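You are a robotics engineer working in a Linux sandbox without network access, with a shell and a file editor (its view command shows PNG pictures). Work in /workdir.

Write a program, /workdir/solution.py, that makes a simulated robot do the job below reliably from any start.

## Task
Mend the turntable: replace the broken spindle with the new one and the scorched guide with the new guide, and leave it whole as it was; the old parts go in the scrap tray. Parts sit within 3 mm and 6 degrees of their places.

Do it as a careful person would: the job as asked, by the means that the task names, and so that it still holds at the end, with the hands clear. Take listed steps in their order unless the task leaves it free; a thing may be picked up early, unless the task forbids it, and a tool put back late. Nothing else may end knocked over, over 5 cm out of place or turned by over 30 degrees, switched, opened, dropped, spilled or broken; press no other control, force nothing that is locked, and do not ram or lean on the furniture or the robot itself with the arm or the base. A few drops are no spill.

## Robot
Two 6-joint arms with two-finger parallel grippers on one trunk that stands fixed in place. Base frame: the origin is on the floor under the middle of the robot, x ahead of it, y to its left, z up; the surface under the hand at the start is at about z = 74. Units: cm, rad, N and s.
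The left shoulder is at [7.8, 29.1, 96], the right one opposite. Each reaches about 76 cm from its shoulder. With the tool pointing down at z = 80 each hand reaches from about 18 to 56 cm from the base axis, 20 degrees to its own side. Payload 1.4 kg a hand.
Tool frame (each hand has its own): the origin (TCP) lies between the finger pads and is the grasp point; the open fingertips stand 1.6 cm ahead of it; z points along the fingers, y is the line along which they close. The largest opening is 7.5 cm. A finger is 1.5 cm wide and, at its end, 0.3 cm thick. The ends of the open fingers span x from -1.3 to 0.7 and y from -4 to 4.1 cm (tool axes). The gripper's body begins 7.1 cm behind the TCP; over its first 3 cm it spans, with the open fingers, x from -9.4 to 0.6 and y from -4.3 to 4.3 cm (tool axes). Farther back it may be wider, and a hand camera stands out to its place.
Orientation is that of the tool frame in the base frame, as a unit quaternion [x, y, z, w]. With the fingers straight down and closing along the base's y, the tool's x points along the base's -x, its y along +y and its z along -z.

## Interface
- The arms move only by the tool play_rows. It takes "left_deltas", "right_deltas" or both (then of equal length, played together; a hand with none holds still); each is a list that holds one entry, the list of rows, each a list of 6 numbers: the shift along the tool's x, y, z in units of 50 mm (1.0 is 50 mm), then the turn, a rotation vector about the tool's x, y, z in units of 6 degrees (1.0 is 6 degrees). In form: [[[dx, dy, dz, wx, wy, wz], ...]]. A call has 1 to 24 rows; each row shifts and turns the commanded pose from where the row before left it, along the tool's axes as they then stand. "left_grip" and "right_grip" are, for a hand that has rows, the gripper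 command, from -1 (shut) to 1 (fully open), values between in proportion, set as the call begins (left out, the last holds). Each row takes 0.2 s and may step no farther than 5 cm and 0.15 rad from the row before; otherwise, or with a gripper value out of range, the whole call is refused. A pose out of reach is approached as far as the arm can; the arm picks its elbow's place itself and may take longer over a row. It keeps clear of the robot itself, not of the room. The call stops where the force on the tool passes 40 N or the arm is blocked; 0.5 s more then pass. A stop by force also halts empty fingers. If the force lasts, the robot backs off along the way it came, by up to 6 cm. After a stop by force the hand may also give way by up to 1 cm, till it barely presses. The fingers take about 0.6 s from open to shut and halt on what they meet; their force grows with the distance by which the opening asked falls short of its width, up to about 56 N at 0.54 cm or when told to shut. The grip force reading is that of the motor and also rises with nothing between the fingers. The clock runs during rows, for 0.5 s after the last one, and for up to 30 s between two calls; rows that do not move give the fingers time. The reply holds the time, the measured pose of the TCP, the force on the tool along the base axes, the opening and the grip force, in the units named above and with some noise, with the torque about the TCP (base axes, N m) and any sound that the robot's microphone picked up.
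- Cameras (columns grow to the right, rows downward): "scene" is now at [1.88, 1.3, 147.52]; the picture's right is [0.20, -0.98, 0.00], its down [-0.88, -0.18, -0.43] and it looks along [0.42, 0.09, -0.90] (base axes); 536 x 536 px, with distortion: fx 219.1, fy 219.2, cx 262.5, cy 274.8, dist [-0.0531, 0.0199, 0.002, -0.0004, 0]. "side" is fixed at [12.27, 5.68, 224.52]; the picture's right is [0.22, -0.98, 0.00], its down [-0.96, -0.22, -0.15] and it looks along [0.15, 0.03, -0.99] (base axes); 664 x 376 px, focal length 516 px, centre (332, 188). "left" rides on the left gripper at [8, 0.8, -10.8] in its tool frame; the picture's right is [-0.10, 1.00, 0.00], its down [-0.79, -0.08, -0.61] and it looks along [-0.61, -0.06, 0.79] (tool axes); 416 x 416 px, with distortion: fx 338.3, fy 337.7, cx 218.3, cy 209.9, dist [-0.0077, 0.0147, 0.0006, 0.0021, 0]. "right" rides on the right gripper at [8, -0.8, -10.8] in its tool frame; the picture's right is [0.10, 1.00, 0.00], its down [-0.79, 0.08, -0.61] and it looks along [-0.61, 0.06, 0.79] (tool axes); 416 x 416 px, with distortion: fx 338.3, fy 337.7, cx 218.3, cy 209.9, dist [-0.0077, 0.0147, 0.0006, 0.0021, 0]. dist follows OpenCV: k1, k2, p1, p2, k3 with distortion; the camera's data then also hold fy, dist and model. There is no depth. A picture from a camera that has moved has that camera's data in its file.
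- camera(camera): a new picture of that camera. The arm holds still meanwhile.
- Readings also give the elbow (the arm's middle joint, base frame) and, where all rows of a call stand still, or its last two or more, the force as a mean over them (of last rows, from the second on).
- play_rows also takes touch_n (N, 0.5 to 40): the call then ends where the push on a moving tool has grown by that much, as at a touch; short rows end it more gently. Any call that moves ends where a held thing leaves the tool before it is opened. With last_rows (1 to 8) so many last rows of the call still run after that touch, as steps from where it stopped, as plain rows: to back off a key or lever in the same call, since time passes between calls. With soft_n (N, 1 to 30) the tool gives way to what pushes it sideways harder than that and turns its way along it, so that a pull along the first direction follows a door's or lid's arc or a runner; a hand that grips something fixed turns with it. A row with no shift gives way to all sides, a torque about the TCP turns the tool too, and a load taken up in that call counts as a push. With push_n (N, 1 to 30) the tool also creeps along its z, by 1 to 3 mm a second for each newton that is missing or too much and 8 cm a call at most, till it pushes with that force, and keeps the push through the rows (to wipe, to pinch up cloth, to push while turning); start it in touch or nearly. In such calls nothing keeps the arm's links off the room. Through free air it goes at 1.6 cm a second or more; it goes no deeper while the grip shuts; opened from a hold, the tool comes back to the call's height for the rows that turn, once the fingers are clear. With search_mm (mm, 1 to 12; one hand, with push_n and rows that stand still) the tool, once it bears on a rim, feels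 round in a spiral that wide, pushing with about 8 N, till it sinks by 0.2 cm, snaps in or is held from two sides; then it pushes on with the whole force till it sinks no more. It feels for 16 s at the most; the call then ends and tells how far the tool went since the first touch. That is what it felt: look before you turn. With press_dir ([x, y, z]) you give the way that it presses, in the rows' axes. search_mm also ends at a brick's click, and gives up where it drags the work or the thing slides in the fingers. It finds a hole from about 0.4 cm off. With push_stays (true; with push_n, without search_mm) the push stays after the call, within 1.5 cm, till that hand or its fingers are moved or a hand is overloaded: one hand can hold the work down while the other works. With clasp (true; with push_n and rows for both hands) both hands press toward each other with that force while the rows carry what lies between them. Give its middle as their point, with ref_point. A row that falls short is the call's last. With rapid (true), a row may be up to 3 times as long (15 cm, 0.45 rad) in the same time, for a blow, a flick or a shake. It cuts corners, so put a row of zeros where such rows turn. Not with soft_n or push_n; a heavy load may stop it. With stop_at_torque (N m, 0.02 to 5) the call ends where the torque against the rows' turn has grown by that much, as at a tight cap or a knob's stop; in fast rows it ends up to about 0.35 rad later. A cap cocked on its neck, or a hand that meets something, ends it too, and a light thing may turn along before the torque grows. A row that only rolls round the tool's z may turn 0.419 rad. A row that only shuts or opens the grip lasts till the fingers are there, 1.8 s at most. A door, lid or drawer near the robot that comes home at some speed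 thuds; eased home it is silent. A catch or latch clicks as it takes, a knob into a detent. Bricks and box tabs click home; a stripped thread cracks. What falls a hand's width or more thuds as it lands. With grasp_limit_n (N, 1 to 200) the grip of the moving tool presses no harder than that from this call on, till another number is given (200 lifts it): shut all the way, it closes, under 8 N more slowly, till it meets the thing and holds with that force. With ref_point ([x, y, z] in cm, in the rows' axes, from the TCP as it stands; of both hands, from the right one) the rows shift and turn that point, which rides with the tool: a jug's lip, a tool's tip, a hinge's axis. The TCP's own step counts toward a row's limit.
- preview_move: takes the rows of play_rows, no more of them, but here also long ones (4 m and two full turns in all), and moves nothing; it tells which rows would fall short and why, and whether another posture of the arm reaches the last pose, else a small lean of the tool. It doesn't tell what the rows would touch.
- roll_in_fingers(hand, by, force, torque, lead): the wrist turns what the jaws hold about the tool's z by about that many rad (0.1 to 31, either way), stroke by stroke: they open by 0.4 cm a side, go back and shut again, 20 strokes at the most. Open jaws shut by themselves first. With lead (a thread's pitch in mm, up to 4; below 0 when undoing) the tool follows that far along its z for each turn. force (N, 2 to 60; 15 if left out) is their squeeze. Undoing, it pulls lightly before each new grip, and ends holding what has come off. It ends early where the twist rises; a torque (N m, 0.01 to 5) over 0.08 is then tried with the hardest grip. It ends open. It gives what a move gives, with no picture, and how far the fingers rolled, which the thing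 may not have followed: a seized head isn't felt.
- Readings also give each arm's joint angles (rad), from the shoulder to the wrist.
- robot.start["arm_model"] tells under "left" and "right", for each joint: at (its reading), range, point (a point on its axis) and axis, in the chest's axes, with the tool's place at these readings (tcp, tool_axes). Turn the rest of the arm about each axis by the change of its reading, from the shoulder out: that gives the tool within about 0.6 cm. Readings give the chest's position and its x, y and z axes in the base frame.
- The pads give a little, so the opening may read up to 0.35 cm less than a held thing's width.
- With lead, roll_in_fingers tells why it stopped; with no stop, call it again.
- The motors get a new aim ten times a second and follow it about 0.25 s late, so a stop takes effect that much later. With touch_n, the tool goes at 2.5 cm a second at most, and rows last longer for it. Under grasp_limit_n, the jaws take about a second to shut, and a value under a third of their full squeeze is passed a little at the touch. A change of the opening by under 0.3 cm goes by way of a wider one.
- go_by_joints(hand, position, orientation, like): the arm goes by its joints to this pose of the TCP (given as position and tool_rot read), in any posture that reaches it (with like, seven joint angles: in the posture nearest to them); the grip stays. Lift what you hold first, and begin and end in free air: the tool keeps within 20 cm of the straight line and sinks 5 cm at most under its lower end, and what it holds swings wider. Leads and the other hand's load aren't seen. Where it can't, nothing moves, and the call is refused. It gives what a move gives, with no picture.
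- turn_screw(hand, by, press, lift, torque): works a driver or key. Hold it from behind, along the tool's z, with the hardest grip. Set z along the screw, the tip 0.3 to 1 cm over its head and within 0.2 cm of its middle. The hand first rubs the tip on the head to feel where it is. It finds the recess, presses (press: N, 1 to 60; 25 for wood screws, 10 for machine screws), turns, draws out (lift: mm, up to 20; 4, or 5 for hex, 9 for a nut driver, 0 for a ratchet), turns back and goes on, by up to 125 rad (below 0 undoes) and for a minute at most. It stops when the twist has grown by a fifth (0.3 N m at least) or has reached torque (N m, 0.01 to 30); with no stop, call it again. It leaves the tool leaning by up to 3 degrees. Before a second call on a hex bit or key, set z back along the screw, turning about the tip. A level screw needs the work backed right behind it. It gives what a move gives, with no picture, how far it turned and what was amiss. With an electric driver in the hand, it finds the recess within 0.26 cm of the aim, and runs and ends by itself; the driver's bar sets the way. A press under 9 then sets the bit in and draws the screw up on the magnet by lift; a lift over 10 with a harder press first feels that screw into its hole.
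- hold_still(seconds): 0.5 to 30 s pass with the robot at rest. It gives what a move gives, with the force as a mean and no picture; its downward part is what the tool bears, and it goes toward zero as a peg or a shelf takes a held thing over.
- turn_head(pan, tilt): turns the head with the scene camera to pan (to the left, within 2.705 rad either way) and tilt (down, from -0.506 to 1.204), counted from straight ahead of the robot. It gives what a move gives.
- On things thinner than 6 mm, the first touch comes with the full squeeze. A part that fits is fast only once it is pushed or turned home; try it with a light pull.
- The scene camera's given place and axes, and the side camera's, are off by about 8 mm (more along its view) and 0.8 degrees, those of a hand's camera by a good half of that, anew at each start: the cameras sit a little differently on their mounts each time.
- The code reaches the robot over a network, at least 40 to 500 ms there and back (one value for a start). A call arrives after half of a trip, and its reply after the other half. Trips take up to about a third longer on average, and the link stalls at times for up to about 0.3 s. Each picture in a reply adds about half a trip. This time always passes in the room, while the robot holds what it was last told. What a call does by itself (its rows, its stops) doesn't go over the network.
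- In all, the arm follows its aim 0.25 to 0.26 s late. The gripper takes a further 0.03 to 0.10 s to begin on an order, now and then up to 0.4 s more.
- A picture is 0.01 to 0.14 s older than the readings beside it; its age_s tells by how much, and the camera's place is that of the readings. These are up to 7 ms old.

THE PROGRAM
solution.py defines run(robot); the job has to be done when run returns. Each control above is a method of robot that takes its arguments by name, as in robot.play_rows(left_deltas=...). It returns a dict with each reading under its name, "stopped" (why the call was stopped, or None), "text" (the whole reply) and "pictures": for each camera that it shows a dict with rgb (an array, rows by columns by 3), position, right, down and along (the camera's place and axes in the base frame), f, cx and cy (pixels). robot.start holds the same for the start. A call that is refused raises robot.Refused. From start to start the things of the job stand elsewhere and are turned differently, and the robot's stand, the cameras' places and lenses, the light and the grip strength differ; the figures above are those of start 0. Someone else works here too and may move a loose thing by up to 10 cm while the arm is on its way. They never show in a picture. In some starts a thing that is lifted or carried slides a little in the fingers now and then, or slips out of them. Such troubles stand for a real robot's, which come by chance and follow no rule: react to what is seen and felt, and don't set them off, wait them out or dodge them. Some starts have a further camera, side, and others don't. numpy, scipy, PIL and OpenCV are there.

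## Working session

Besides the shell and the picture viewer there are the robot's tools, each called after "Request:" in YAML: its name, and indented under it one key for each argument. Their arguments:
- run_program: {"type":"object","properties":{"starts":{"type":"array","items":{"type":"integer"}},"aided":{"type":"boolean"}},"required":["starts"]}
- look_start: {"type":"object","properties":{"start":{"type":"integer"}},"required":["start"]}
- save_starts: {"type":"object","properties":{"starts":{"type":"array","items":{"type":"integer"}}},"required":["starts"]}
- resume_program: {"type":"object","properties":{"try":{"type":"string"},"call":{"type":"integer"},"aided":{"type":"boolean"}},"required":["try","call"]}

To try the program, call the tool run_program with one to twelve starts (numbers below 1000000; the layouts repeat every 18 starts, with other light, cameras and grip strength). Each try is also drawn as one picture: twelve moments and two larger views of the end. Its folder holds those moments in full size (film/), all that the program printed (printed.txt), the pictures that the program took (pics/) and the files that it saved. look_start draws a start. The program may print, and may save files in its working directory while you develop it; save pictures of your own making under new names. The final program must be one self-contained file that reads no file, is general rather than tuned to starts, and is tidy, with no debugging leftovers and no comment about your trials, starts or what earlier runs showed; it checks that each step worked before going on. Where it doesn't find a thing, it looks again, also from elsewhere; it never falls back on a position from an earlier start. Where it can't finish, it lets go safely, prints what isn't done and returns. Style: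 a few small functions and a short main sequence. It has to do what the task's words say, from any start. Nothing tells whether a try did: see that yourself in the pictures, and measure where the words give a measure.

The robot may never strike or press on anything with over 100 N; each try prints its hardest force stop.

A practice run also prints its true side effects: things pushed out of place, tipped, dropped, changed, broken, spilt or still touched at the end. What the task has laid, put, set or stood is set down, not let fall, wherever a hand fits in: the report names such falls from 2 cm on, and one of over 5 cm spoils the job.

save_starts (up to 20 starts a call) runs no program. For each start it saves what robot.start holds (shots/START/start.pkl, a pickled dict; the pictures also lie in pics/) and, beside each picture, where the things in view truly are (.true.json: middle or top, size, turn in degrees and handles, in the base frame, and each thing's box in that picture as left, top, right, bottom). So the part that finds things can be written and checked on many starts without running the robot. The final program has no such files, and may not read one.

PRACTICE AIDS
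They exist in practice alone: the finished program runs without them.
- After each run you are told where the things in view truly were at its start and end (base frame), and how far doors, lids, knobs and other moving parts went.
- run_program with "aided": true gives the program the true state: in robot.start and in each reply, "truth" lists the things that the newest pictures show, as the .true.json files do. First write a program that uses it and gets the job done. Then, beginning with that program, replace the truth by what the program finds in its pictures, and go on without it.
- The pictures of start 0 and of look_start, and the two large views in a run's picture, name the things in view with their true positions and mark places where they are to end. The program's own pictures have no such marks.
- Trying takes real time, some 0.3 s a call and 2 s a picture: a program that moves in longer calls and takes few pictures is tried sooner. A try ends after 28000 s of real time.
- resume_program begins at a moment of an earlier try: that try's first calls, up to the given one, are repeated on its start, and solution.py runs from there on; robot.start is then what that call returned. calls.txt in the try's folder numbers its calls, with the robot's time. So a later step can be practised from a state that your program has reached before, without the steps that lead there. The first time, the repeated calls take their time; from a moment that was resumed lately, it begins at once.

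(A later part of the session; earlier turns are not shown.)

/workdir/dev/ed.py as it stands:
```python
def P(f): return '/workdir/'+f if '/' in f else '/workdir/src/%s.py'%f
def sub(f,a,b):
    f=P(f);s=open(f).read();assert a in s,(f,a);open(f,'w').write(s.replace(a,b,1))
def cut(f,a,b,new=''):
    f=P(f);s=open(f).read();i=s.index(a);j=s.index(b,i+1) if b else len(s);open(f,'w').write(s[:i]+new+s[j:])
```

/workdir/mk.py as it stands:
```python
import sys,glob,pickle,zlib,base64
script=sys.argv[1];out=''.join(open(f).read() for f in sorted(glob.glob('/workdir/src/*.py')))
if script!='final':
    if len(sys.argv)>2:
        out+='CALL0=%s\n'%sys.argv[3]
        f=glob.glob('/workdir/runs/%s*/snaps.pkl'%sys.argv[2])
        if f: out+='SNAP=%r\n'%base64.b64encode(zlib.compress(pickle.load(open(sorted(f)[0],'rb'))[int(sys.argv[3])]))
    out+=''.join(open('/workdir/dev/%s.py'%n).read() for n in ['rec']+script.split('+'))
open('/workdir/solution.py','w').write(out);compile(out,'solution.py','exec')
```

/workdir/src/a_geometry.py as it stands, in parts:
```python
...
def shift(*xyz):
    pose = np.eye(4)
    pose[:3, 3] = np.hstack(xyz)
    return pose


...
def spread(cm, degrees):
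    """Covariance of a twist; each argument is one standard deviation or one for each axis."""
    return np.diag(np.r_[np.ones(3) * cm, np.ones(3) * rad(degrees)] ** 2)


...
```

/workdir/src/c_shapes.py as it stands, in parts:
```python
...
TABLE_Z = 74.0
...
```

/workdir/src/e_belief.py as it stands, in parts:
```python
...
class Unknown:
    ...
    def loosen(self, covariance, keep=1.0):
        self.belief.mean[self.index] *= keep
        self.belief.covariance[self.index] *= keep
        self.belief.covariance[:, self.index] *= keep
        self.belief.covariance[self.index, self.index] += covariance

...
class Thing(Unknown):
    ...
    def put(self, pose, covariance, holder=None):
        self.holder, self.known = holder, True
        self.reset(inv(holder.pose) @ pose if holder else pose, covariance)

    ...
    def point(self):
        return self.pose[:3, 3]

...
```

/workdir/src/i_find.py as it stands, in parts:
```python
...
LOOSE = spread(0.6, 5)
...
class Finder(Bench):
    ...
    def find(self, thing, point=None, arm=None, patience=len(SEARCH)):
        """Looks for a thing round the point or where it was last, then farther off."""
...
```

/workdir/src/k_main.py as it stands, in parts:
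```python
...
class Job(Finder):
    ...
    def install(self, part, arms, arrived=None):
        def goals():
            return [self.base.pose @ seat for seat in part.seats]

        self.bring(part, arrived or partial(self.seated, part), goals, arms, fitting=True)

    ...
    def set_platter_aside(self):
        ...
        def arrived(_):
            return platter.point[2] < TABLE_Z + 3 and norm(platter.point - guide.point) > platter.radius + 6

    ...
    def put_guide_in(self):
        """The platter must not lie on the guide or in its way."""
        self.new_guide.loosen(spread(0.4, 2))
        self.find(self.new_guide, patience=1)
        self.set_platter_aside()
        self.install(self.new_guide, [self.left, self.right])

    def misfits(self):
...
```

```bash
cd /workdir && cat src/h_things.py && cat src/g_bench.py
```

```text
# ---------------------------------------------------------------- the things of the job

PAD = np.array([0.0, 0.0, 0.6])
TIP_CORNERS = np.array([[0.69, 0.0, 1.39], [-0.39, 0.0, 1.39]])
PLATTER_SEAT, GUIDE_SEAT, SPINDLE_SEAT = up(3.27), up(0.35), up(1.45) @ turn("z", -np.pi / 2)
Grasp = namedtuple("Grasp", "tool opening widths cost")


def pinch(lean):
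    """A tool that points down, leaning about its closing line, with its lowest corner at z = 0."""
    tool = turn("y", -rad(lean)) @ FINGERS_DOWN @ shift(-PAD)
    return up(-apply(tool, TIP_CORNERS)[:, 2].min()) @ tool


def radial_grasps(angles, radius, z, leans, opening, widths, slant=0, cost=0.0):
    """Grasps that close along a radius, with the hand facing either way round."""
    places = [turn("z", rad(angle)) @ shift(radius, 0, z) @ turn("y", rad(slant)) for angle in angles]
    return [Grasp(place @ turn("z", rad(way)) @ pinch(lean), opening, widths, cost + (abs(lean - 12) / 60) ** 2)
            for place, way, lean in product(places, (90, -90), leans)]


def moved(grasps, *poses):
    return [grasp._replace(tool=pose @ grasp.tool) for pose in poses for grasp in grasps]


def glass_rim(eye, z, channel=DARK):
    """The platter shows a dark line along those parts of its rim that are seen about from above."""
    edges = outline(circle(12.19, z, 180), channel)
    rays = eye - edges.points
    slant = np.arctan2(-(rays * edges.points)[:, :2].sum(1) / 12.19, rays[:, 2])
    return only(edges, (slant > rad(-23)) & (slant < rad(32)))


class Base(Thing):
    """Its frame lies on the hub, 5 cm over the table, with x toward the back wall."""
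    solids = (box((-15.3, 15.3), (-15.1, 15.1), (-5, 0.0)), box((14.5, 15.3), (-15.1, 15.1), (0, 4.6)),
              box((-15.3, -9.3), (-15.1, 15.1), (-5, 0.4)), box((9.3, 15), (-15.1, 15.1), (-5, 0.4)),
              box((-15, 15), (9.3, 15.1), (-5, 0.4)), box((-15, 15), (-15.1, -9.3), (-5, 0.4)),
              box((-15, 15), (14.7, 15.1), (-5, 0.9)), box((-15, 15), (-15.1, -14.7), (-5, 0.9)),
              box((-13, 13), (-17.2, 17.2), (-5, -4.6)), box((21, 60), (-30, 38), (-5, 24)),
              box((-80, 80), (76, 120), (-5, 80)))
    rests, cell, distance, covered = spins(up(5), -45, 46, 3), 0.4, 46, True

    well = joined(outline(circle(9.27, 0.46, 120)[::-1], PALE), outline(circle(0.8, 0.16, 24), DARK),
                  outline(circle(0.2, 0.18, 10) + [0, -3.1, 0], RED))

    def shapes(self):
        return (self.shape if self.covered else lambda eye: self.well,)

    def shape(self, eye):
        """The front edge and the side rails, with the platter in its place."""
        parts = [outline([[-14.52, 14, 0.36], [-14.52, -14, 0.36]], PALE)]
        for side in (1, -1):
            for y, z in [(14.75, 0.89)] if eye[1] * side > 14.75 else [(14.75, 0.31), (15.0, 0.89)]:
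                parts.append(outline([[14 * side, y * side, z], [-14 * side, y * side, z]], PALE))
        edges = joined(*parts)
        through = edges.points + (eye - edges.points) * 2.8 / eye[2]
        return joined(only(edges, norm(through[:, :2], axis=1) > 12.7), glass_rim(eye, PLATTER_SEAT[2, 3]))


class Tray(Thing):
    solids = (box((-11.5, 11.5), (-12.5, 12.5), (-3, -2.6)),
              *(box((x - 0.25, x + 0.25), (-12.5, 12.5), (-3, 0)) for x in (-11.3, 11.3)),
              *(box((-11.5, 11.5), (y - 0.25, y + 0.25), (-3, 0)) for y in (-12.3, 12.3)))
    rests, cell, distance = spins(up(3), -90, 90, 3), 0.5, 40

    def shape(self, eye):
        return silhouette(eye, [corners(box((-11.5, 11.5), (-12.5, 12.5), (-3, 0)))], RED, 0.8)


class Block(Thing):
    solids = (cylinder(2.8, (-1.6, 0)),)
    rests, cell, distance = [up(1.6)], 0.15, 24

    def shape(self, eye):
        return joined(outline(circle(2.8, 0, 48), ANY), outline(circle(0.75, 0, 24), DARK))


class Part(Thing):
    """A thing to be carried: it has grasps, a force to hold it with and a weight."""
    weight, cell, hover, on_edge = 0.0, 0.15, 0.9, up(2.3)
    lift, entry, foot = 3.0, 0.0, np.eye(4)
    watchers, snug = ("holder", "helper"), (0, FULL_OPENING)
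    failed, fallen = (), False

    def droop(self, opening):
        return 0.0

    def has_its_colour(self, picture, pose):
        return True

    def come_to_rest(self):
        self.put(self.pose, spread(0.4, 3))

    def stances(self):
        """A flat part may also lie with one side up on something."""
        leaning = (up(self.radius * np.sin(angle)) @ turn("y", angle) @ rest
                   for angle in rad([12, 22]) for rest in self.rests[::8])
        return self.rests, [pose for lean in leaning for pose in spins(lean, 0, 360, 30)]

    def height(self, pose):
        """How far its frame lies over its lowest point at this pose."""
        return (self.balls[:, 3] - self.balls[:, :3] @ pose[2, :3]).max()

    def lying_at(self, place):
        """Its pose if it lay at another place as it does now."""
        return shift(place - self.point) @ up(self.height(self.pose)) @ self.pose


class Spindle(Part):
    """Its frame lies on top of the head, with x toward the lobe that has the red dot."""
    lobe = np.r_[circle(2.46, 0, 4, -0.39, 0.39), circle(2.66, -0.54, 4, -0.386, 0.386),
                 prism(np.array([[1, 0.8, 0], [1, -0.8, 0]]), 0.22)]
    pieces = [prism(circle(1.36, 0, 30), 0.22), prism(circle(0.64, 0, 16), 2.65), *three(lobe)]
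    dot = np.array([1.82, 0, 0])
    balls = np.r_[balls(np.concatenate(three([[2.1, 0.5, -0.2], [2.1, -0.5, -0.2], [1, 0, -0.2]])), 0.55),
                  balls([[0, 0, -0.3], [0, 0, -1.2], [0, 0, -2.1]], 0.65)]
    lying = up(1.95) @ turn("y", rad(-58))
    on_edge, on_head = up(2.2) @ turn("y", rad(-85)), turn("y", np.pi)
    rests = spins(up(2.78), 0, 120, 8) + spins(lying, 0, 360, 10)
    along_lobe = radial_grasps((0, 120, 240), 0.62, -1.0, range(-18, 43, 6), 5.6, (3.3, 4.5))
    across_lobes = radial_grasps([90], 0, -1.0, range(-84, 85, 6), 7.0, (4.6, 5.5), cost=0.25)
    by_stem = radial_grasps((30, 90, 150), 0, 1.0, range(-60, 61, 10), 3.2, (0.9, 1.6), cost=0.5)
    grasps = (along_lobe + moved(moved(across_lobes, shift(-0.4, 0, 0)), *spins(up(0), 0, 360, 120))
              + moved(by_stem, on_head))
    radius, distance, force, hover, entry = 2.7, 22, 25, 0.6, 1.3
    foot, watchers, seats = up(-2.65), ("holder",), [SPINDLE_SEAT]

    def shapes(self):
        return self.shape, partial(self.shape, channel=COLD), partial(self.shape, channel=ANY)

    def has_its_colour(self, picture, pose):
        return np.median(sample(picture.channels[RED], picture.locate(apply(pose, self.balls[None, :, :3])))) < 0.5

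    def stances(self):
        """It may also lie on its head, or askew against something."""
        tipped = [turn("y", -rad(tip)) @ turn("z", rad(roll)) for tip in (30, 55, 80, 150) for roll in (0, 30, 60, 90)]
        askew = [pose for tip in tipped for pose in spins(up(self.height(tip)) @ tip, 0, 360, 20)]
        return self.rests, spins(self.on_head, 0, 120, 8) + askew

    def shape(self, eye, channel=PALE):
        edges = silhouette(eye, self.pieces, channel, 0.2)
        return joined(edges, outline(circle(0.2, 0, 10) + self.dot, RED)) if eye[2] > 0.3 * norm(eye) else edges

    def orient(self, picture):
        spots = apply(self.pose, three(np.r_[circle(0.08, 0, 7), circle(0.45, 0, 7)] + self.dot))
        red = sample(picture.channels[RED], picture.locate(spots))
        marks = red[:, :8].mean(1) - np.median(red[:, 8:], axis=1)
        shown = marks.max() > max(0.12, 2 * np.median(marks))
        if shown:
            self.spin(rad(120) * marks.argmax())
        return shown != (tilt(self.pose) > rad(100))


class BrokenSpindle(Spindle):
    grasps = [grasp._replace(widths=(0.7 * grasp.widths[0], grasp.widths[1])) for grasp in Spindle.grasps]

    def orient(self, picture):
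        return super().orient(picture) or self.point[2] < TABLE_Z + 5

    def shape(self, eye, channel=DARK):
        """The ends of the two lobes without the dot are chipped, and so left out."""
        edges = super().shape(eye, channel)
        return only(edges, (norm(edges.points[:, :2], axis=1) < 2.1) | (edges.points[:, 0] > 0.5))


class Guide(Part):
    """Its frame lies in the middle of the band, with x toward a wheel."""
    band = [prism(np.r_[circle(7.14, 0.4, 2, a, a + rad(12)), circle(7.52, 0.4, 2, a, a + rad(12))], 0.8)
            for a in rad(np.arange(0, 360, 12))]
    wheels = three(apply(turn("y", np.pi / 2), prism(circle(0.68, 8.27, 16), 0.55)))
    balls = np.r_[balls(circle(7.4, 0, 48), 0.45), balls(circle(7.8, 0, 3), 0.7)]
    rests, distance = spins(up(0.7), 0, 120, 4), 30
    grasps = radial_grasps([a for a in range(0, 360, 10) if 30 <= a % 120 <= 90], 7.33, -0.05, range(0, 37, 12),
                           1.9, (0.12, 0.9))
    radius, force = 8.3, 30

    def shapes(self):
        return self.shape, self.plain_shape

    def shape(self, eye):
        return joined(outline(circle(7.52, 0.4, 60), PALE, 1), outline(circle(7.14, 0.4, 60)[::-1], PALE, 1),
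                      silhouette(eye, self.wheels, DARK, 0.2, self.band))

    def rim(self, eye):
        return circle(7.5, 0.4, 80)

    def plain_shape(self, eye, channel=ANY):
        return joined(silhouette(eye, self.band, channel, 0.8, self.wheels),
                      silhouette(eye, self.wheels, channel, 0.2, self.band))


class ScorchedGuide(Guide):
    wheels, share = three(apply(turn("y", np.pi / 2), prism(circle(0.62, 8.2, 16), 0.5))), 0.55
    grasps = moved(Guide.grasps, up(-0.2))

    def shape(self, eye):
        return self.plain_shape(eye, WARM)


class Platter(Part):
    """Its frame lies level with the top of the rim. Its balls reach lower than it does, as it may droop."""
    solids = (cylinder(12.2, (-1.2, 0)), cylinder(11.6, (-2.3, -1.2)))
    balls = np.r_[balls(circle(11.0, -1.4, 36), 1.4), balls(circle(8.2, -2.1, 24), 1.4), balls(circle(2, -1.7, 6), 1.4)]
    lugs = np.concatenate(three(np.r_[circle(0.3, -2, 8), circle(0.5, -2, 16)] + [0, 2.05, 0]))
    rests, seats, distance, share, clear = [up(2.3)], [PLATTER_SEAT], 34, 0.75, True
    grasps = radial_grasps(range(0, 360, 20), 11.35, -1.5, range(0, 25, 12), 2.4, (0.2, 0.95), slant=30)
    radius, force, snug, weight, lift, watchers = 12.2, 200, (0.47, 0.72), 5.6, 4.2, ("helper",)

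    def shapes(self):
        return self.shape, partial(self.shape, channel=ANY)

    def shape(self, eye, channel=DARK):
        return glass_rim(eye, 0, channel)

    def rim(self, eye):
        return self.shape(eye).points

    def orient(self, picture):
        """Over the table its lugs show as pale spots; faint ones count only where they are expected."""
        if self.point[2] > TABLE_Z + 4:
            return True
        angles = rad(np.arange(-60, 60))
        spots = np.array([apply(self.pose @ turn("z", angle), self.lugs) for angle in angles])
        pale = sample(picture.channels[PALE], picture.locate(spots))
        marks = np.clip(pale / np.median(pale), 0.9, 1.2).mean(1)
        shown = marks.max() - np.median(marks) > 0.015 or abs(angles[marks.argmax()]) < rad(8)
        if shown:
            self.spin(angles[marks.argmax()])
        return shown or tilt(self.pose) > rad(3)

    def come_to_rest(self):
        self.rests = [Platter.rests[0] @ turn("z", yaw(self.pose))]
        flat = shift(self.point[:2], TABLE_Z) @ self.rests[0]
        if near(self.pose, flat, 1.2, 10):
            self.put(flat, spread([0.5, 0.5, 0.15], [0.4, 0.4, 3]))
        else:
            super().come_to_rest()

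    def height(self, pose):
        return super().height(pose) - 1.2

    def droop(self, opening):
        """The sloping rim wedges between the fingers: the wider they stay, the lower its far side hangs."""
        return rad(np.interp(opening, (0.4, 0.55, 0.7, 1.0), (-5, 0, 1.5, 13)))


# ---------------------------------------------------------------- moving about the bench

SIGHT = np.array([-0.42, 0.0, 0.9075])


class GiveUp(Exception):
    """The job cannot go on."""


def sight_line(arm, pose, point):
    """Balls from the camera to a point; near that they may be in the way of other things."""
    return np.linspace([*apply(pose, arm.mount[:3, 3]), 0], [*point, -3], 30)


def faces(arm, point, distance):
    """Whether the hand's camera has a good view of the point from where it is."""
    seen = apply(inv(arm.pose), point) - arm.mount[:3, 3]
    return 0.65 * distance < norm(seen) < 1.7 * distance and seen @ SIGHT > 0.99 * norm(seen)


class Bench:
    """Both arms and all things; finds ways and viewpoints that keep clear of them."""

    def __init__(self, robot):
        self.belief = Belief()
        self.left, self.right = Arm(robot, self.belief, "left"), Arm(robot, self.belief, "right")
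        self.things, self.parts = [], []

    def add(self, kind, name):
        self.things.append(kind(self.belief, name))
        return self.things[-1]

    def other(self, arm):
        return self.left if arm is self.right else self.right

    @property
    def snapped(self):
        """A spindle snaps as it goes home on the shaft, and pops as it comes off."""
        return max(self.left.last_sound, self.right.last_sound)[1] != "pop"

    def hand(self, arm):
        """Balls that stand for the hand and what it holds, in the tool's frame."""
        held = [placed(thing.local, thing.balls) for thing in self.things if thing.holder is arm]
        return np.concatenate([hand_balls(arm.opening), *held])

    def arm_balls(self, arm, pose, hand=None):
        """The hand and the arm's links at a pose of the tool."""
        joints = (arm.shoulder.local @ joint_frames(joint_angles(arm.from_shoulder(pose))))[:, :3, 3]
        links = balls(np.linspace(joints[1:3], joints[2:4], 7)[1:].reshape(-1, 3), LINK_RADIUS)
        return np.r_[placed(pose, self.hand(arm) if hand is None else hand), links]

    def gap(self, arm, some_balls, but=()):
        """The least distance from the balls to anything but this arm and the things named."""
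        points, radii, other = some_balls[:, :3], some_balls[:, 3], self.other(arm)
        found = [points[:, 2] - TABLE_Z, np.where(radii < LINK_RADIUS, distances(ROBOT_SOLIDS, points), np.inf)]
        others = [] if other in but else [self.arm_balls(other, other.pose) + [0, 0, 0, 1.5]]
        for thing in self.things:
            if thing.known and not thing.holder and thing not in but:
                if thing.solids:
                    found.append(distances(thing.solids, apply(inv(thing.pose), points)))
                else:
                    others.append(placed(thing.pose, thing.balls))
        return min([(np.min(found, 0) - radii).min()] + [clearance(some_balls, group) for group in others])

    def allows(self, arm, pose, gap, room, hand=None, but=()):
        return arm.room(pose) > room and self.gap(arm, self.arm_balls(arm, pose, hand), but) > gap

    def route(self, arm, start, goal, hand=None, but=()):
        """Stations of a free way to the goal, as low as will do, or None."""
        gap = min(1.5, *(self.gap(arm, self.arm_balls(arm, pose, hand), but) - 0.15 for pose in (start, goal)))
        room = min(0.03, arm.room(start) - 0.01)
        lowest = min(start[2, 3], goal[2, 3])
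        heights = [lowest] + [height for height in (82, 84, 86, 88, 91, 95, 100) if height > lowest]
        for out, height, bow in product((0, 6, 12), heights, (None, 0, -5)):
            first, last = (arm.from_shoulder(self.lifted(arm, pose, height, out)) for pose in (start, goal))
            middle = [last] if bow is None else chord(first, last, bow)
            way = [arm.in_room(tool) for tool in (first, *middle)] + [goal]
            passed = arm.path([start, *way], 1.5)
            if all(self.allows(arm, pose, gap, room, hand, but) for pose in passed[3::6] + passed):
                return way
        return None

    @staticmethod
    def lifted(arm, pose, height, out):
        ahead = np.clip(36 - pose[0, 3], 0, out)
        pose = shift(ahead, 0, max(0, height - pose[2, 3])) @ pose
        swing = turn("z", heading(pose[:3, 3] - SHOULDERS[arm.side]))
        pivot = shift(pose[:3, 3]) @ swing
        leaning = [pivot @ turn("y", -rad(lean)) @ inv(pivot) @ pose for lean in (0, 10, 20, 30)]
        return next((tool for tool in leaning[:1 if arm.load[1] else 4] if arm.room(tool) > 0.08), pose)

    def travel(self, arm, goal, step=3.0):
        way = self.route(arm, arm.pose, goal)
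        return way is not None and arm.move(*way, step=step)

    def viewpoints(self, arm, point, distance, elevation=65, azimuth=0):
        """Tool poses from which the hand's camera sees the point, those nearest to the wish first."""
        ahead = heading(point - SHOULDERS[arm.side])
        wishes = product(range(-120, 121, 15), (-30, -20, -10, 0, 10), (0.7, 0.85, 1, 1.2, 1.45), (0, -25, 25))
        for aside, higher, farther, roll in sorted(wishes, key=lambda w: norm(np.subtract(w, (0, 0, 1, 0))
                                                                              / (45, 12, 0.25, 25))):
            view = (turn("z", ahead + rad(azimuth + aside)) @ turn("y", rad(elevation + higher - 65)) @ FINGERS_DOWN
                    @ from_twist(np.r_[0, 0, 0, SIGHT * rad(roll)]))
            pose = shift(point) @ view @ shift(-arm.mount[:3, 3] - SIGHT * distance * farther)
            if self.allows(arm, pose, 2.0, 0.12) and self.gap(arm, sight_line(arm, pose, point), self.parts) > 0:
                yield pose

    def face(self, arm, point, distance, elevation=65, azimuth=0):
        """Turns the hand's camera toward a point."""
        poses = self.viewpoints(arm, point, distance, elevation, azimuth)
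        return any(self.travel(arm, pose) for pose in islice(poses, 8))

    def park(self, arm):
        pose = shift(32, 42 * arm.outward, 97) @ turn("z", rad(25) * arm.outward) @ FINGERS_DOWN
        return near(arm.pose, pose, 3, 10) or self.travel(arm, pose)

    def look(self, arm):
        """A picture from the hand's camera, with both hands masked out."""
        picture = arm.look()
        if arm.opening > FULL_OPENING - 0.1:
            observe(picture, arm.fingers, lambda eye: finger_outline(arm.opening), picture.free)
        blank_hand(picture.free, picture, inv(arm.camera.local), arm.opening)
        other = self.other(arm)
        tool = inv(arm.camera.pose) @ other.pose
        for x, y, z, radius in placed(inv(arm.camera.pose), self.arm_balls(other, other.pose)):
            if z > 3 and radius > 1.4 and np.hypot(x, y) < 1.5 * z:
                centre = np.round(picture.pixels(np.array([x, y, z]))).astype(int)
                cv2.circle(picture.free, centre.tolist(), int(radius * picture.focal[0] / z), 0, -1)
        if tool[2, 3] > 12:
            blank_fingers(picture.free, picture, tool, other.opening, 5)
        return picture

    def unhidden(self, picture, thing, level):
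        """The part of the picture in which nothing known hides what lies at this level."""
        free = picture.free.copy()
        for other in self.things:
            if other.known and other is not thing and not (other.clear and thing in self.parts):
                hulls = [apply(other.pose, corners(solid)) for solid in other.solids]
                for hull in hulls or [ball[:3] + circle(ball[3], 0, 8) for ball in placed(other.pose, other.balls)]:
                    above = apply(inv(picture.camera.pose), np.maximum(hull, [-np.inf, -np.inf, level]))
                    if hull[:, 2].max() > level + 0.3 and above[:, 2].min() > 1:
                        blank(free, picture, above, 2)
        return free
```

```bash
cd /workdir && grep -n "=====" runs/080_start2002/dbg.txt; sed -n '44,72p' runs/080_start2002/dbg.txt | cut -c1-170; echo ...; awk '/===== replace_guide/,0' runs/080_start2002/dbg.txt | cut -c1-170 | tail -n 95; cat dev/z0.py
```

```text
1:===== survey 0
26:===== set_platter_aside 39
79:===== find_old_guide 124
83:===== replace_spindle 127
140:===== replace_guide 201
259:    b.stage=i;dprint('=====',steps[i].__name__,len(r.log)-1);steps[i]()
#70 t157 l to [38.2  0.3 86.4] err [-0.1   0.15 -0.09] [ 0.6  0.3 -0.1] trim 7 Fz -4.6 w 0.45   
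#72 t168 l to [32.6 53.8 80.4] err [ 0.46 -0.29  0.56] [-0.3 -1.9 -0.8] trim 20 Fz -3.9 w 0.53   
#73 t172 l to [33.  54.4 77.3] err [ 0.34 -0.31  0.55] [-0.9 -1.4 -0.3] trim 37 Fz -3.6 w 0.43   
#74 t177 l to [32.4 52.6 75. ] err [ 0.73 -0.06  0.91] [-0.5 -2.8 -0.4] trim 37 Fz 3.3 w 0.37 1.0  
#75 t179 l to [33.1 52.5 75.9] err [ 0.11 -0.05  0.18] [-0.2 -0.4  0. ] trim 3 Fz 2.0 w 0.37 0  
#77 t185 l to [31.1 53.  81.8] err [-0.03 -0.08 -0.08] [-0.   0.1 -0.3] trim 2 Fz -0.9 w 2.37   
#78 t189 l to [40.6 44.4 93.3] err [-0.12 -0.09  0.21] [ 0.1  0.3 -0.1] trim 3 Fz -1.9 w 2.37   
   pic 80 l glass platter OK 0.99/84 chi 6 [43.62 46.44 77.21] yaw 8.6 tilt 3.6  TRUE [44.8, 46.4, 76.3] -81.0 4
#81 t194 l to [36.1 37.3 99.3] err [-0.16  0.12  0.05] [ 0.  -0.   0.4] trim 4 Fz -0.9 w 2.37   
#84 t198 l to [29.9 45.8 99.3] err [-0.15 -0.17 -0.11] [ 0.1  0.4 -0.2] trim 5 Fz -0.1 w 2.37   
#87 t203 l to [ 38.7  44.  102.4] err [0.23 0.08 0.03] [ 0.1 -0.3  0.2] trim 4 Fz -0.7 w 2.37   
#91 t211 l to [30.5 52.7 80. ] err [-0.31 -0.07 -0.13] [-0.1  0.5  0. ] trim 4 Fz -1.5 w 2.37   
#92 t214 l to [32.  52.4 77.8] err [-0.11  0.17 -0.04] [0.1 0.  0.4] trim 4 Fz 0.2 w 2.37   
#93 t216 l to [32.  52.4 77.8] err [0.06 0.02 0.03] [ 0.2 -0.  -0. ] trim 4 Fz -0.1 w 2.37   
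#94 t218 l to [33.  52.2 76.3] err [-0.07  0.14  0.14] [0.2 0.1 0.1] trim 6 Fz -0.1 w 2.37   
#95 t220 l to [33.  52.2 76.3] err [0.09 0.13 0.14] [ 0.3 -0.3 -0.1] trim 6 Fz 1.6 w 2.37   
#96 t222 l to [33.  52.2 76.3] err [-0.02 -0.02 -0.03] [-0.1  0.  -0.1] trim 6 Fz -0.7 w 2.37   
#99 t227 l to [33.  52.2 76.1] err [0.12 0.07 0.08] [ 0.3 -0.2 -0.2] trim 6 Fz 0.2 w 2.42   
#100 t229 l to [33.  52.2 76.1] err [0.11 0.06 0.08] [ 0.2 -0.2 -0.2] trim 7 Fz 0.5 w 2.42   
#103 t234 l to [33.  52.2 75.8] err [ 0.02 -0.08  0.11] [-0.1 -0.  -0.2] trim 7 Fz 0.3 w 2.37   
#104 t236 l to [33.  52.2 75.8] err [ 0.01 -0.09  0.02] [-0.1  0.  -0.2] trim 8 Fz 1.1 w 2.35   
#107 t241 l to [33.  52.2 75.6] err [-0.02  0.08  0.23] [-0.2  0.1  0.3] trim 9 Fz 2.4 w 2.42   
#108 t243 l to [33.  52.2 75.6] err [-0.02  0.03  0.22] [-0.3  0.1  0.3] trim 10 Fz 2.8 w 2.42   
#111 t248 l to [33.  52.2 75.4] err [0.08 0.15 0.46] [-0.1 -0.2  0.4] trim 15 Fz 4.9 w 2.43   
#112 t250 l to [33.  52.2 75.4] err [0.02 0.08 0.37] [-0.1 -0.1  0.4] trim 18 Fz 5.2 w 2.43   
#114 t256 l to [33.  52.5 79.1] err [-0.17 -0.06 -0.6 ] [-0.9  0.5  0.5] trim 15 Fz -6.3 w 0.42   
#115 t259 l to [33.  52.5 80.7] err [-0.01 -0.03 -0.19] [-0.1  0.1 -0.2] trim 14 Fz -6.0 w 0.42   
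#116 t261 l to [32.5 53.3 80.6] err [-0.1  -0.11 -0.1 ] [0.  0.2 0.1] trim 13 Fz -5.9 w 0.42   
#117 t265 l to [32.9 53.9 77.5] err [ 0.17 -0.07  0.08] [ 0.1 -0.5 -0.6] trim 12 Fz -6.0 w 0.42   
...
   pic 259 r scrap tray OK 0.96/67 chi 3 [ 54.08 -39.06  76.98] yaw 0.4 tilt 0.1  TRUE [54.5, -39.0, 75.5] -90.0 0
#260 t572 r to [ 32. -42.  97.] err [-0.01  0.09  0.06] [-0.4 -0.1 -0.1] trim 8 Fz -0.5 w 1.89   
#261 t576 l to [49.2 22.  87.1] err [-0.08 -0.16 -0.16] [-0.4  0.   0.1] trim 5 Fz 1.5 w 2.4   
   pic 263 l new guide NO 0.00/0 chi 0 [51.33 22.34 74.72] yaw 48.7 tilt 0.5  TRUE [47.4, 45.1, 74.7] -67.0 0
#264 t598 l to [47.2 17.9 90.6] err [-0.24 -0.14 -0.01] [-0.2  0.2 -0.1] trim 8 Fz -1.6 w 2.4   
   pic 266 l new guide NO 0.00/0 chi 0 [51.33 22.34 74.72] yaw 48.7 tilt 0.5  TRUE [47.4, 45.1, 74.7] -67.0 0
#267 t622 l to [47.7 27.2 90.6] err [-0.14 -0.2  -0.17] [-0.   0.5  0. ] trim 8 Fz -0.2 w 2.4   
   pic 269 l new guide NO 0.00/0 chi 0 [51.33 22.34 74.72] yaw 48.7 tilt 0.5  TRUE [47.4, 45.1, 74.7] -67.0 0
#270 t644 l to [46.  22.5 92.4] err [-0.29  0.25  0.24] [-0.3  0.   0.1] trim 18 Fz -2.3 w 2.4   
   pic 272 l new guide NO 0.00/0 chi 0 [51.33 22.34 74.72] yaw 48.7 tilt 0.5  TRUE [47.4, 45.1, 74.7] -67.0 0
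#273 t666 l to [45.8 11.1 93.9] err [ 0.   -0.15  0.27] [-0.4  0.1 -0.4] trim 13 Fz -1.5 w 2.4   
   pic 275 l new guide NO 0.00/0 chi 0 [51.33 22.34 74.72] yaw 48.7 tilt 0.5  TRUE [47.4, 45.1, 74.7] -67.0 0
   pic 275 l new guide OK* 0.67/67 chi 3 [46.5  41.17 77.57] yaw 99.5 tilt 5.3  TRUE [47.4, 45.1, 74.7] -67.0 0
#276 t690 l to [42.8 40.4 94.1] err [ 0.12 -0.04  0.1 ] [ 0.1  0.3 -0. ] trim 10 Fz 1.1 w 2.4   
   pic 278 l new guide NO 0.14/21 chi 12 [46.5  41.17 77.57] yaw 99.5 tilt 5.3  TRUE [47.4, 45.1, 74.7] -67.0 0
#279 t697 l to [44.7 35.4 93.4] err [-0.23  0.25 -0.36] [-0.3  0.6 -0.3] trim 9 Fz -0.6 w 2.4   
   pic 281 l new guide NO 0.33/44 chi 11 [46.5  41.17 77.57] yaw 99.5 tilt 5.3  TRUE [47.4, 45.1, 74.7] -67.0 0
#283 t707 l to [48.4 34.5 93.9] err [-0.18  0.03 -0.2 ] [0.  0.5 0.2] trim 8 Fz -2.7 w 2.4   
   pic 285 l new guide NO 0.00/0 chi 0 [51.33 22.34 74.72] yaw 48.7 tilt 0.5  TRUE [47.4, 45.1, 74.7] -67.0 0
#286 t729 l to [40.8 45.  91.8] err [ 0.01 -0.11 -0.21] [ 0.   0.4 -0.4] trim 8 Fz -0.3 w 2.4   
   pic 288 l glass platter NO 0.51/39 chi 2 [43.53 47.09 76.25] yaw 17.6 tilt 0.1  TRUE [44.4, 47.4, 76.2] -82.0 6
   pic 288 l glass platter OK* 0.83/63 chi 4 [43.59 46.98 76.26] yaw 17.6 tilt 0.2  TRUE [44.4, 47.4, 76.2] -82.0 6
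#289 t735 l to [49.2 22.  87.1] err [-0.06 -0.22 -0.1 ] [-0.3 -0.2  0.1] trim 18 Fz -0.7 w 2.4   
   pic 291 l new guide NO 0.00/0 chi 0 [51.33 22.34 74.72] yaw 48.7 tilt 0.5  TRUE [47.4, 45.1, 74.7] -67.0 0
#292 t757 l to [47.2 17.9 90.6] err [0.29 0.09 0.05] [-0.1 -0.1  0.2] trim 9 Fz 0.6 w 2.4   
   pic 294 l new guide NO 0.00/0 chi 0 [51.33 22.34 74.72] yaw 48.7 tilt 0.5  TRUE [47.4, 45.1, 74.7] -67.0 0
#295 t781 l to [47.7 27.2 90.6] err [-0.1  -0.04 -0.02] [-0.   0.3  0.2] trim 9 Fz -0.1 w 2.4   
   pic 297 l new guide NO 0.00/0 chi 0 [51.33 22.34 74.72] yaw 48.7 tilt 0.5  TRUE [47.4, 45.1, 74.7] -67.0 0
#298 t803 l to [46.  22.5 92.4] err [0.13 0.17 0.1 ] [-0.1 -0.2 -0.1] trim 7 Fz 0.1 w 2.4   
   pic 300 l new guide NO 0.00/0 chi 0 [51.33 22.34 74.72] yaw 48.7 tilt 0.5  TRUE [47.4, 45.1, 74.7] -67.0 0
#301 t825 l to [45.8 11.1 93.9] err [-0.1  -0.04  0.13] [-0.1  0.2  0. ] trim 7 Fz -0.9 w 2.4   
   pic 303 l new guide NO 0.00/0 chi 0 [51.33 22.34 74.72] yaw 48.7 tilt 0.5  TRUE [47.4, 45.1, 74.7] -67.0 0
   pic 303 l new guide OK* 0.68/68 chi 4 [46.44 41.4  77.46] yaw -21.9 tilt 4.4  TRUE [47.4, 45.1, 74.7] -67.0 0
#304 t849 l to [43.  39.7 94. ] err [-0.09 -0.01  0.01] [-0.   0.3 -0. ] trim 7 Fz -1.3 w 2.4   
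   pic 306 l new guide NO 0.16/22 chi 6 [46.44 41.4  77.46] yaw -21.9 tilt 4.4  TRUE [47.4, 45.1, 74.7] -67.0 0
#307 t855 l to [44.6 35.6 93.3] err [-0.11  0.18 -0.15] [-0.   0.4 -0.2] trim 7 Fz 0.4 w 2.4   
   pic 309 l new guide NO 0.35/48 chi 12 [46.44 41.4  77.46] yaw -21.9 tilt 4.4  TRUE [47.4, 45.1, 74.7] -67.0 0
#311 t865 l to [48.4 34.5 93.9] err [-0.    0.01  0.06] [-0.   0.3  0.2] trim 9 Fz 1.2 w 2.4   
   pic 313 l new guide NO 0.00/0 chi 0 [51.33 22.34 74.72] yaw 48.7 tilt 0.5  TRUE [47.4, 45.1, 74.7] -67.0 0
#314 t889 l to [42.5 10.1 95.2] err [-0.08 -0.09  0.19] [-0.2 -0.2 -0.3] trim 8 Fz -0.7 w 2.4   
   pic 316 l new guide NO 0.00/0 chi 0 [51.33 22.34 74.72] yaw 48.7 tilt 0.5  TRUE [47.4, 45.1, 74.7] -67.0 0
   pic 316 l new guide OK* 0.61/76 chi 2 [46.16 -5.53 80.55] yaw 59.5 tilt 3.4 rel [-1.08  1.74  1.53] TRUE [47.4, 45.1, 74.7] -67.0 0
#317 t911 l to [40.8 -0.7 95.9] err [-0.24  0.11 -0.72] [0.3 0.7 0.2] trim 25 Fz -2.4 w 2.4   
   pic 319 l new guide NO 0.24/34 chi 3 [46.16 -5.53 80.55] yaw 59.5 tilt 3.4 rel [-1.08  1.74  1.53] TRUE [47.4, 45.1, 74.7] -67.0 0
#320 t918 l to [37.5 -5.3 95.1] err [-0.15 -0.34  0.76] [-0.9 -0.5 -0.2] trim 16 Fz 1.6 w 2.4   
   pic 322 l new guide NO 0.16/22 chi 2 [46.16 -5.53 80.55] yaw 59.5 tilt 3.4 rel [-1.08  1.74  1.53] TRUE [47.4, 45.1, 74.7] -67.0 0
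#323 t923 l to [35.2  3.5 98.5] err [-0.18 -0.27  0.69] [-0.6 -0.7 -0.2] trim 12 Fz -1.7 w 2.4   
   pic 325 l new guide NO 0.00/0 chi 0 [51.33 22.34 74.72] yaw 48.7 tilt 0.5  TRUE [47.4, 45.1, 74.7] -67.0 0
#326 t944 l to [ 38.8  35.3 100.6] err [ 0.18  0.37 -0.  ] [0.3 0.3 0.5] trim 5 Fz -2.8 w 2.4   
   pic 328 l new guide NO 0.00/0 chi 0 [51.33 22.34 74.72] yaw 48.7 tilt 0.5  TRUE [47.4, 45.1, 74.7] -67.0 0
   pic 328 l new guide OK 0.81/136 chi 1 [46.44 44.94 74.68] yaw 53.4 tilt 1.4  TRUE [47.4, 45.1, 74.7] -67.0 0
#329 t964 l to [43.2 43.  91.2] err [-0.24  0.12  0.01] [-0.2  0.6 -0.2] trim 7 Fz -0.7 w 2.4   
   pic 331 l new guide OK 0.82/119 chi 1 [46.4  44.87 74.69] yaw 53.6 tilt 1.3  TRUE [47.4, 45.1, 74.7] -67.0 0
#332 t970 l to [45.1 39.  90.5] err [-0.16  0.18  0.03] [-0.   0.  -0.1] trim 7 Fz -2.2 w 2.4   
   pic 334 l new guide OK 0.76/115 chi 0 [46.4  44.86 74.69] yaw 53.6 tilt 1.2  TRUE [47.4, 45.1, 74.7] -67.0 0
#335 t978 l to [27.4 35.1 99.3] err [0.04 0.07 0.31] [-0.1  0.1  0.1] trim 13 Fz -1.2 w 2.4   
#339 t989 l to [23.3 27.9 99.3] err [-0.19  0.16  0.18] [ 0.2 -0.  -0. ] trim 15 Fz 0.3 w 2.4   
#343 t1004 l to [27.4 35.1 99.3] err [-0.07 -0.14  0.04] [-0.1  0.3 -0.1] trim 17 Fz -0.3 w 2.4   
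#347 t1014 l to [23.3 27.9 99.3] err [0.06 0.15 0.11] [0.1 0.2 0.1] trim 18 Fz -0.5 w 2.4   
#350 t1021 l to [34.1 35.5 99.3] err [ 0.14 -0.16 -0.1 ] [ 0.   0.1 -0.1] trim 17 Fz -1.8 w 2.4   
#353 t1026 l to [39.7 23.8 99.3] err [-0.26 -0.06 -0.09] [-0.4  0.2  0.1] trim 16 Fz -0.2 w 2.4   
#356 t1032 l to [22.6 26.4 94.1] err [-0.07  0.06  0.46] [-0.2 -0.4 -0.1] trim 22 Fz 0.9 w 2.4   
#359 t1039 l to [27.3 40.6 99.3] err [ 0.34  0.22 -0.04] [ 0.2  0.1 -0. ] trim 21 Fz 0.0 w 2.4   
#362 t1050 l to [27.4 35.1 99.3] err [-0.04  0.16  0.01] [-0.  -0.2  0.5] trim 20 Fz 0.3 w 2.4   
#366 t1060 l to [23.3 27.9 99.3] err [-0.1   0.03  0.16] [-0.1  0.1 -0.3] trim 22 Fz -1.3 w 2.4   
#370 t1075 l to [27.4 35.1 99.3] err [-0.05  0.08 -0.04] [-0.1  0.1 -0.2] trim 22 Fz -0.6 w 2.4   
#374 t1085 l to [23.3 27.9 99.3] err [0.03 0.08 0.03] [-0.1 -0.1 -0.5] trim 21 Fz -1.4 w 2.4   
#377 t1092 l to [34.1 35.5 99.3] err [ 0.05 -0.25 -0.14] [-0.   0.2  0.1] trim 21 Fz -1.7 w 2.4   
#380 t1097 l to [39.7 23.8 99.3] err [ 0.04 -0.02 -0.33] [-0.4  0.2  0.1] trim 18 Fz 0.4 w 2.4   
#383 t1102 l to [22.6 26.4 94.1] err [-0.17 -0.03  0.14] [ 0.1 -0.3  0.2] trim 19 Fz -0.1 w 2.4   
#386 t1110 l to [27.3 40.6 99.3] err [ 0.09  0.14 -0.07] [ 0.2  0.2 -0. ] trim 19 Fz -0.3 w 2.4   
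Traceback (most recent call last):
  File "solution.py", line 1920, in run
    try: main(r)
         ~~~~^^^
  File "solution.py", line 1954, in main
    b.stage=i;dprint('=====',steps[i].__name__,len(r.log)-1);steps[i]()
                                                             ~~~~~~~~^^
  File "solution.py", line 1792, in replace_guide
    self.put_guide_in()
    ~~~~~~~~~~~~~~~~~^^
  File "solution.py", line 1799, in put_guide_in
    self.install(self.new_guide, [self.left, self.right])
    ~~~~~~~~~~~~^^^^^^^^^^^^^^^^^^^^^^^^^^^^^^^^^^^^^^^^^
  File "solution.py", line 1736, in install
    self.bring(part, arrived or partial(self.seated, part), goals, arms, fitting=True)
    ~~~~~~~~~~^^^^^^^^^^^^^^^^^^^^^^^^^^^^^^^^^^^^^^^^^^^^^^^^^^^^^^^^^^^^^^^^^^^^^^^^
  File "solution.py", line 1683, in bring
    transfer = Transfer(self, part, plan or self.plan_regrasp(part, poses, arms))
                                            ~~~~~~~~~~~~~~~~~^^^^^^^^^^^^^^^^^^^
  File "solution.py", line 1722, in plan_regrasp
    raise GiveUp(f"no hand can take the {part.name}")
<run_path>.GiveUp: no hand can take the new guide

>> EXC GiveUp('no hand can take the new guide')
def main(r):
    b=Job(r);steps=[b.survey,b.set_platter_aside,b.find_old_guide,b.replace_spindle,b.replace_guide,b.put_platter_back,b.check_scrap,b.clear_hands]
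    b.stage=0;restore(b)
    for i in range(b.stage,len(steps)):
        b.stage=i;dprint('=====',steps[i].__name__,len(r.log)-1);steps[i]()
```

```bash
cd /workdir/dev && cat > e.py <<'EOF'
from ed import *
sub('k_main','''        """The platter must not lie on the guide or in its way."""
        self.new_guide.loosen(spread(0.4, 2))
        self.find(self.new_guide, patience=1)
        self.set_platter_aside()
        self.install(self.new_guide, [self.left, self.right])
''','''        """The platter must not lie in the guide's way; a guide that shows nowhere is sought under it."""
        guide = self.new_guide
        guide.loosen(spread(0.4, 2))
        if not self.find(guide):
            guide.put(shift(self.platter.point[:2], TABLE_Z) @ guide.rests[0], LOOSE)
        self.set_platter_aside()
        self.install(guide, [self.left, self.right])
''')
sub('k_main','platter.point[2] < TABLE_Z + 3 and','platter.point[2] < TABLE_Z + 4 and')
EOF
python e.py && cd .. && python mk.py z0 080_start2002 259 && echo built
```

```text
built
```

Request:
resume_program:
  try: "080_start2002"
  call: 259
  aided: true

```text
start 2002: the program ran to its end; ended at 933 s after 165 calls; force stops 0; side effects: tt guide old was dropped, not set down; picture: runs/086_start2002/film.png
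truly, at the start (base frame, cm): new guide middle [52.1, 22.5, 74.7], turned -71.0 degrees; glass platter middle [48.0, -7.0, 81.1], turned -90.0 degrees; new spindle middle [31.6, -26.2, 75.4], turned -121.0 degrees; scorched guide middle [48.0, -7.0, 79.2], turned -40.0 degrees; scrap top [54.5, -39.0, 74.4], turned -90.0 degrees; drilled block middle [36.5, -32.0, 74.8], turned -90.0 degrees; first new guide wheel middle [54.6, 14.9, 74.7], turned to -0.0 degrees (shut 0.0, open 360.0); scrap tray middle [54.5, -39.0, 75.5], turned -90.0 degrees
truly, at the end (base frame, cm): new guide middle [47.8, -7.1, 79.2], turned -38.0 degrees; glass platter middle [48.0, -7.1, 81.1], turned -89.0 degrees; new spindle middle [48.0, -7.2, 79.0], turned -90.0 degrees; broken spindle middle [55.1, -38.9, 75.8], turned -90.0 degrees; scorched guide middle [54.4, -37.4, 75.1], turned -45.0 degrees; scrap top [54.4, -38.6, 74.4], turned -90.0 degrees; drilled block middle [36.5, -32.0, 74.8], turned -90.0 degrees; third scorched guide wheel middle [46.6, -39.5, 75.1], turned to -5.7 degrees (shut 0.0, open 360.0); scrap tray middle [54.4, -38.6, 75.5], turned -90.0 degrees; second scorched guide wheel middle [56.4, -29.7, 75.1], turned to -4.0 degrees (shut 0.0, open 360.0); first scorched guide wheel middle [60.0, -43.1, 75.1], turned to -6.3 degrees (shut 0.0, open 360.0)
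truly, parts that move: first new guide wheel turns from 0 (shut) to 360 (open) degrees: -0 at the start, -0 to 1.3 on the way, 0.9 at the end; third scorched guide wheel turns from 0 (shut) to 360 (open) degrees: -21.8 at the start, -21.8 to -5.7 on the way, -5.7 at the end; first scorched guide wheel turns from 0 (shut) to 360 (open) degrees: -6 at the start, -6.3 to -5.9 on the way, -6.3 at the end; third new guide wheel turns from 0 (shut) to 360 (open) degrees: -0 at the start, -0 to 1.2 on the way, 1.2 at the end; second scorched guide wheel turns from 0 (shut) to 360 (open) degrees: -4 at the start, -4 to -4 on the way, -4 at the end; second new guide wheel turns from 0 (shut) to 360 (open) degrees: -0 at the start, -8.4 to -0 on the way, -7.8 at the end
```

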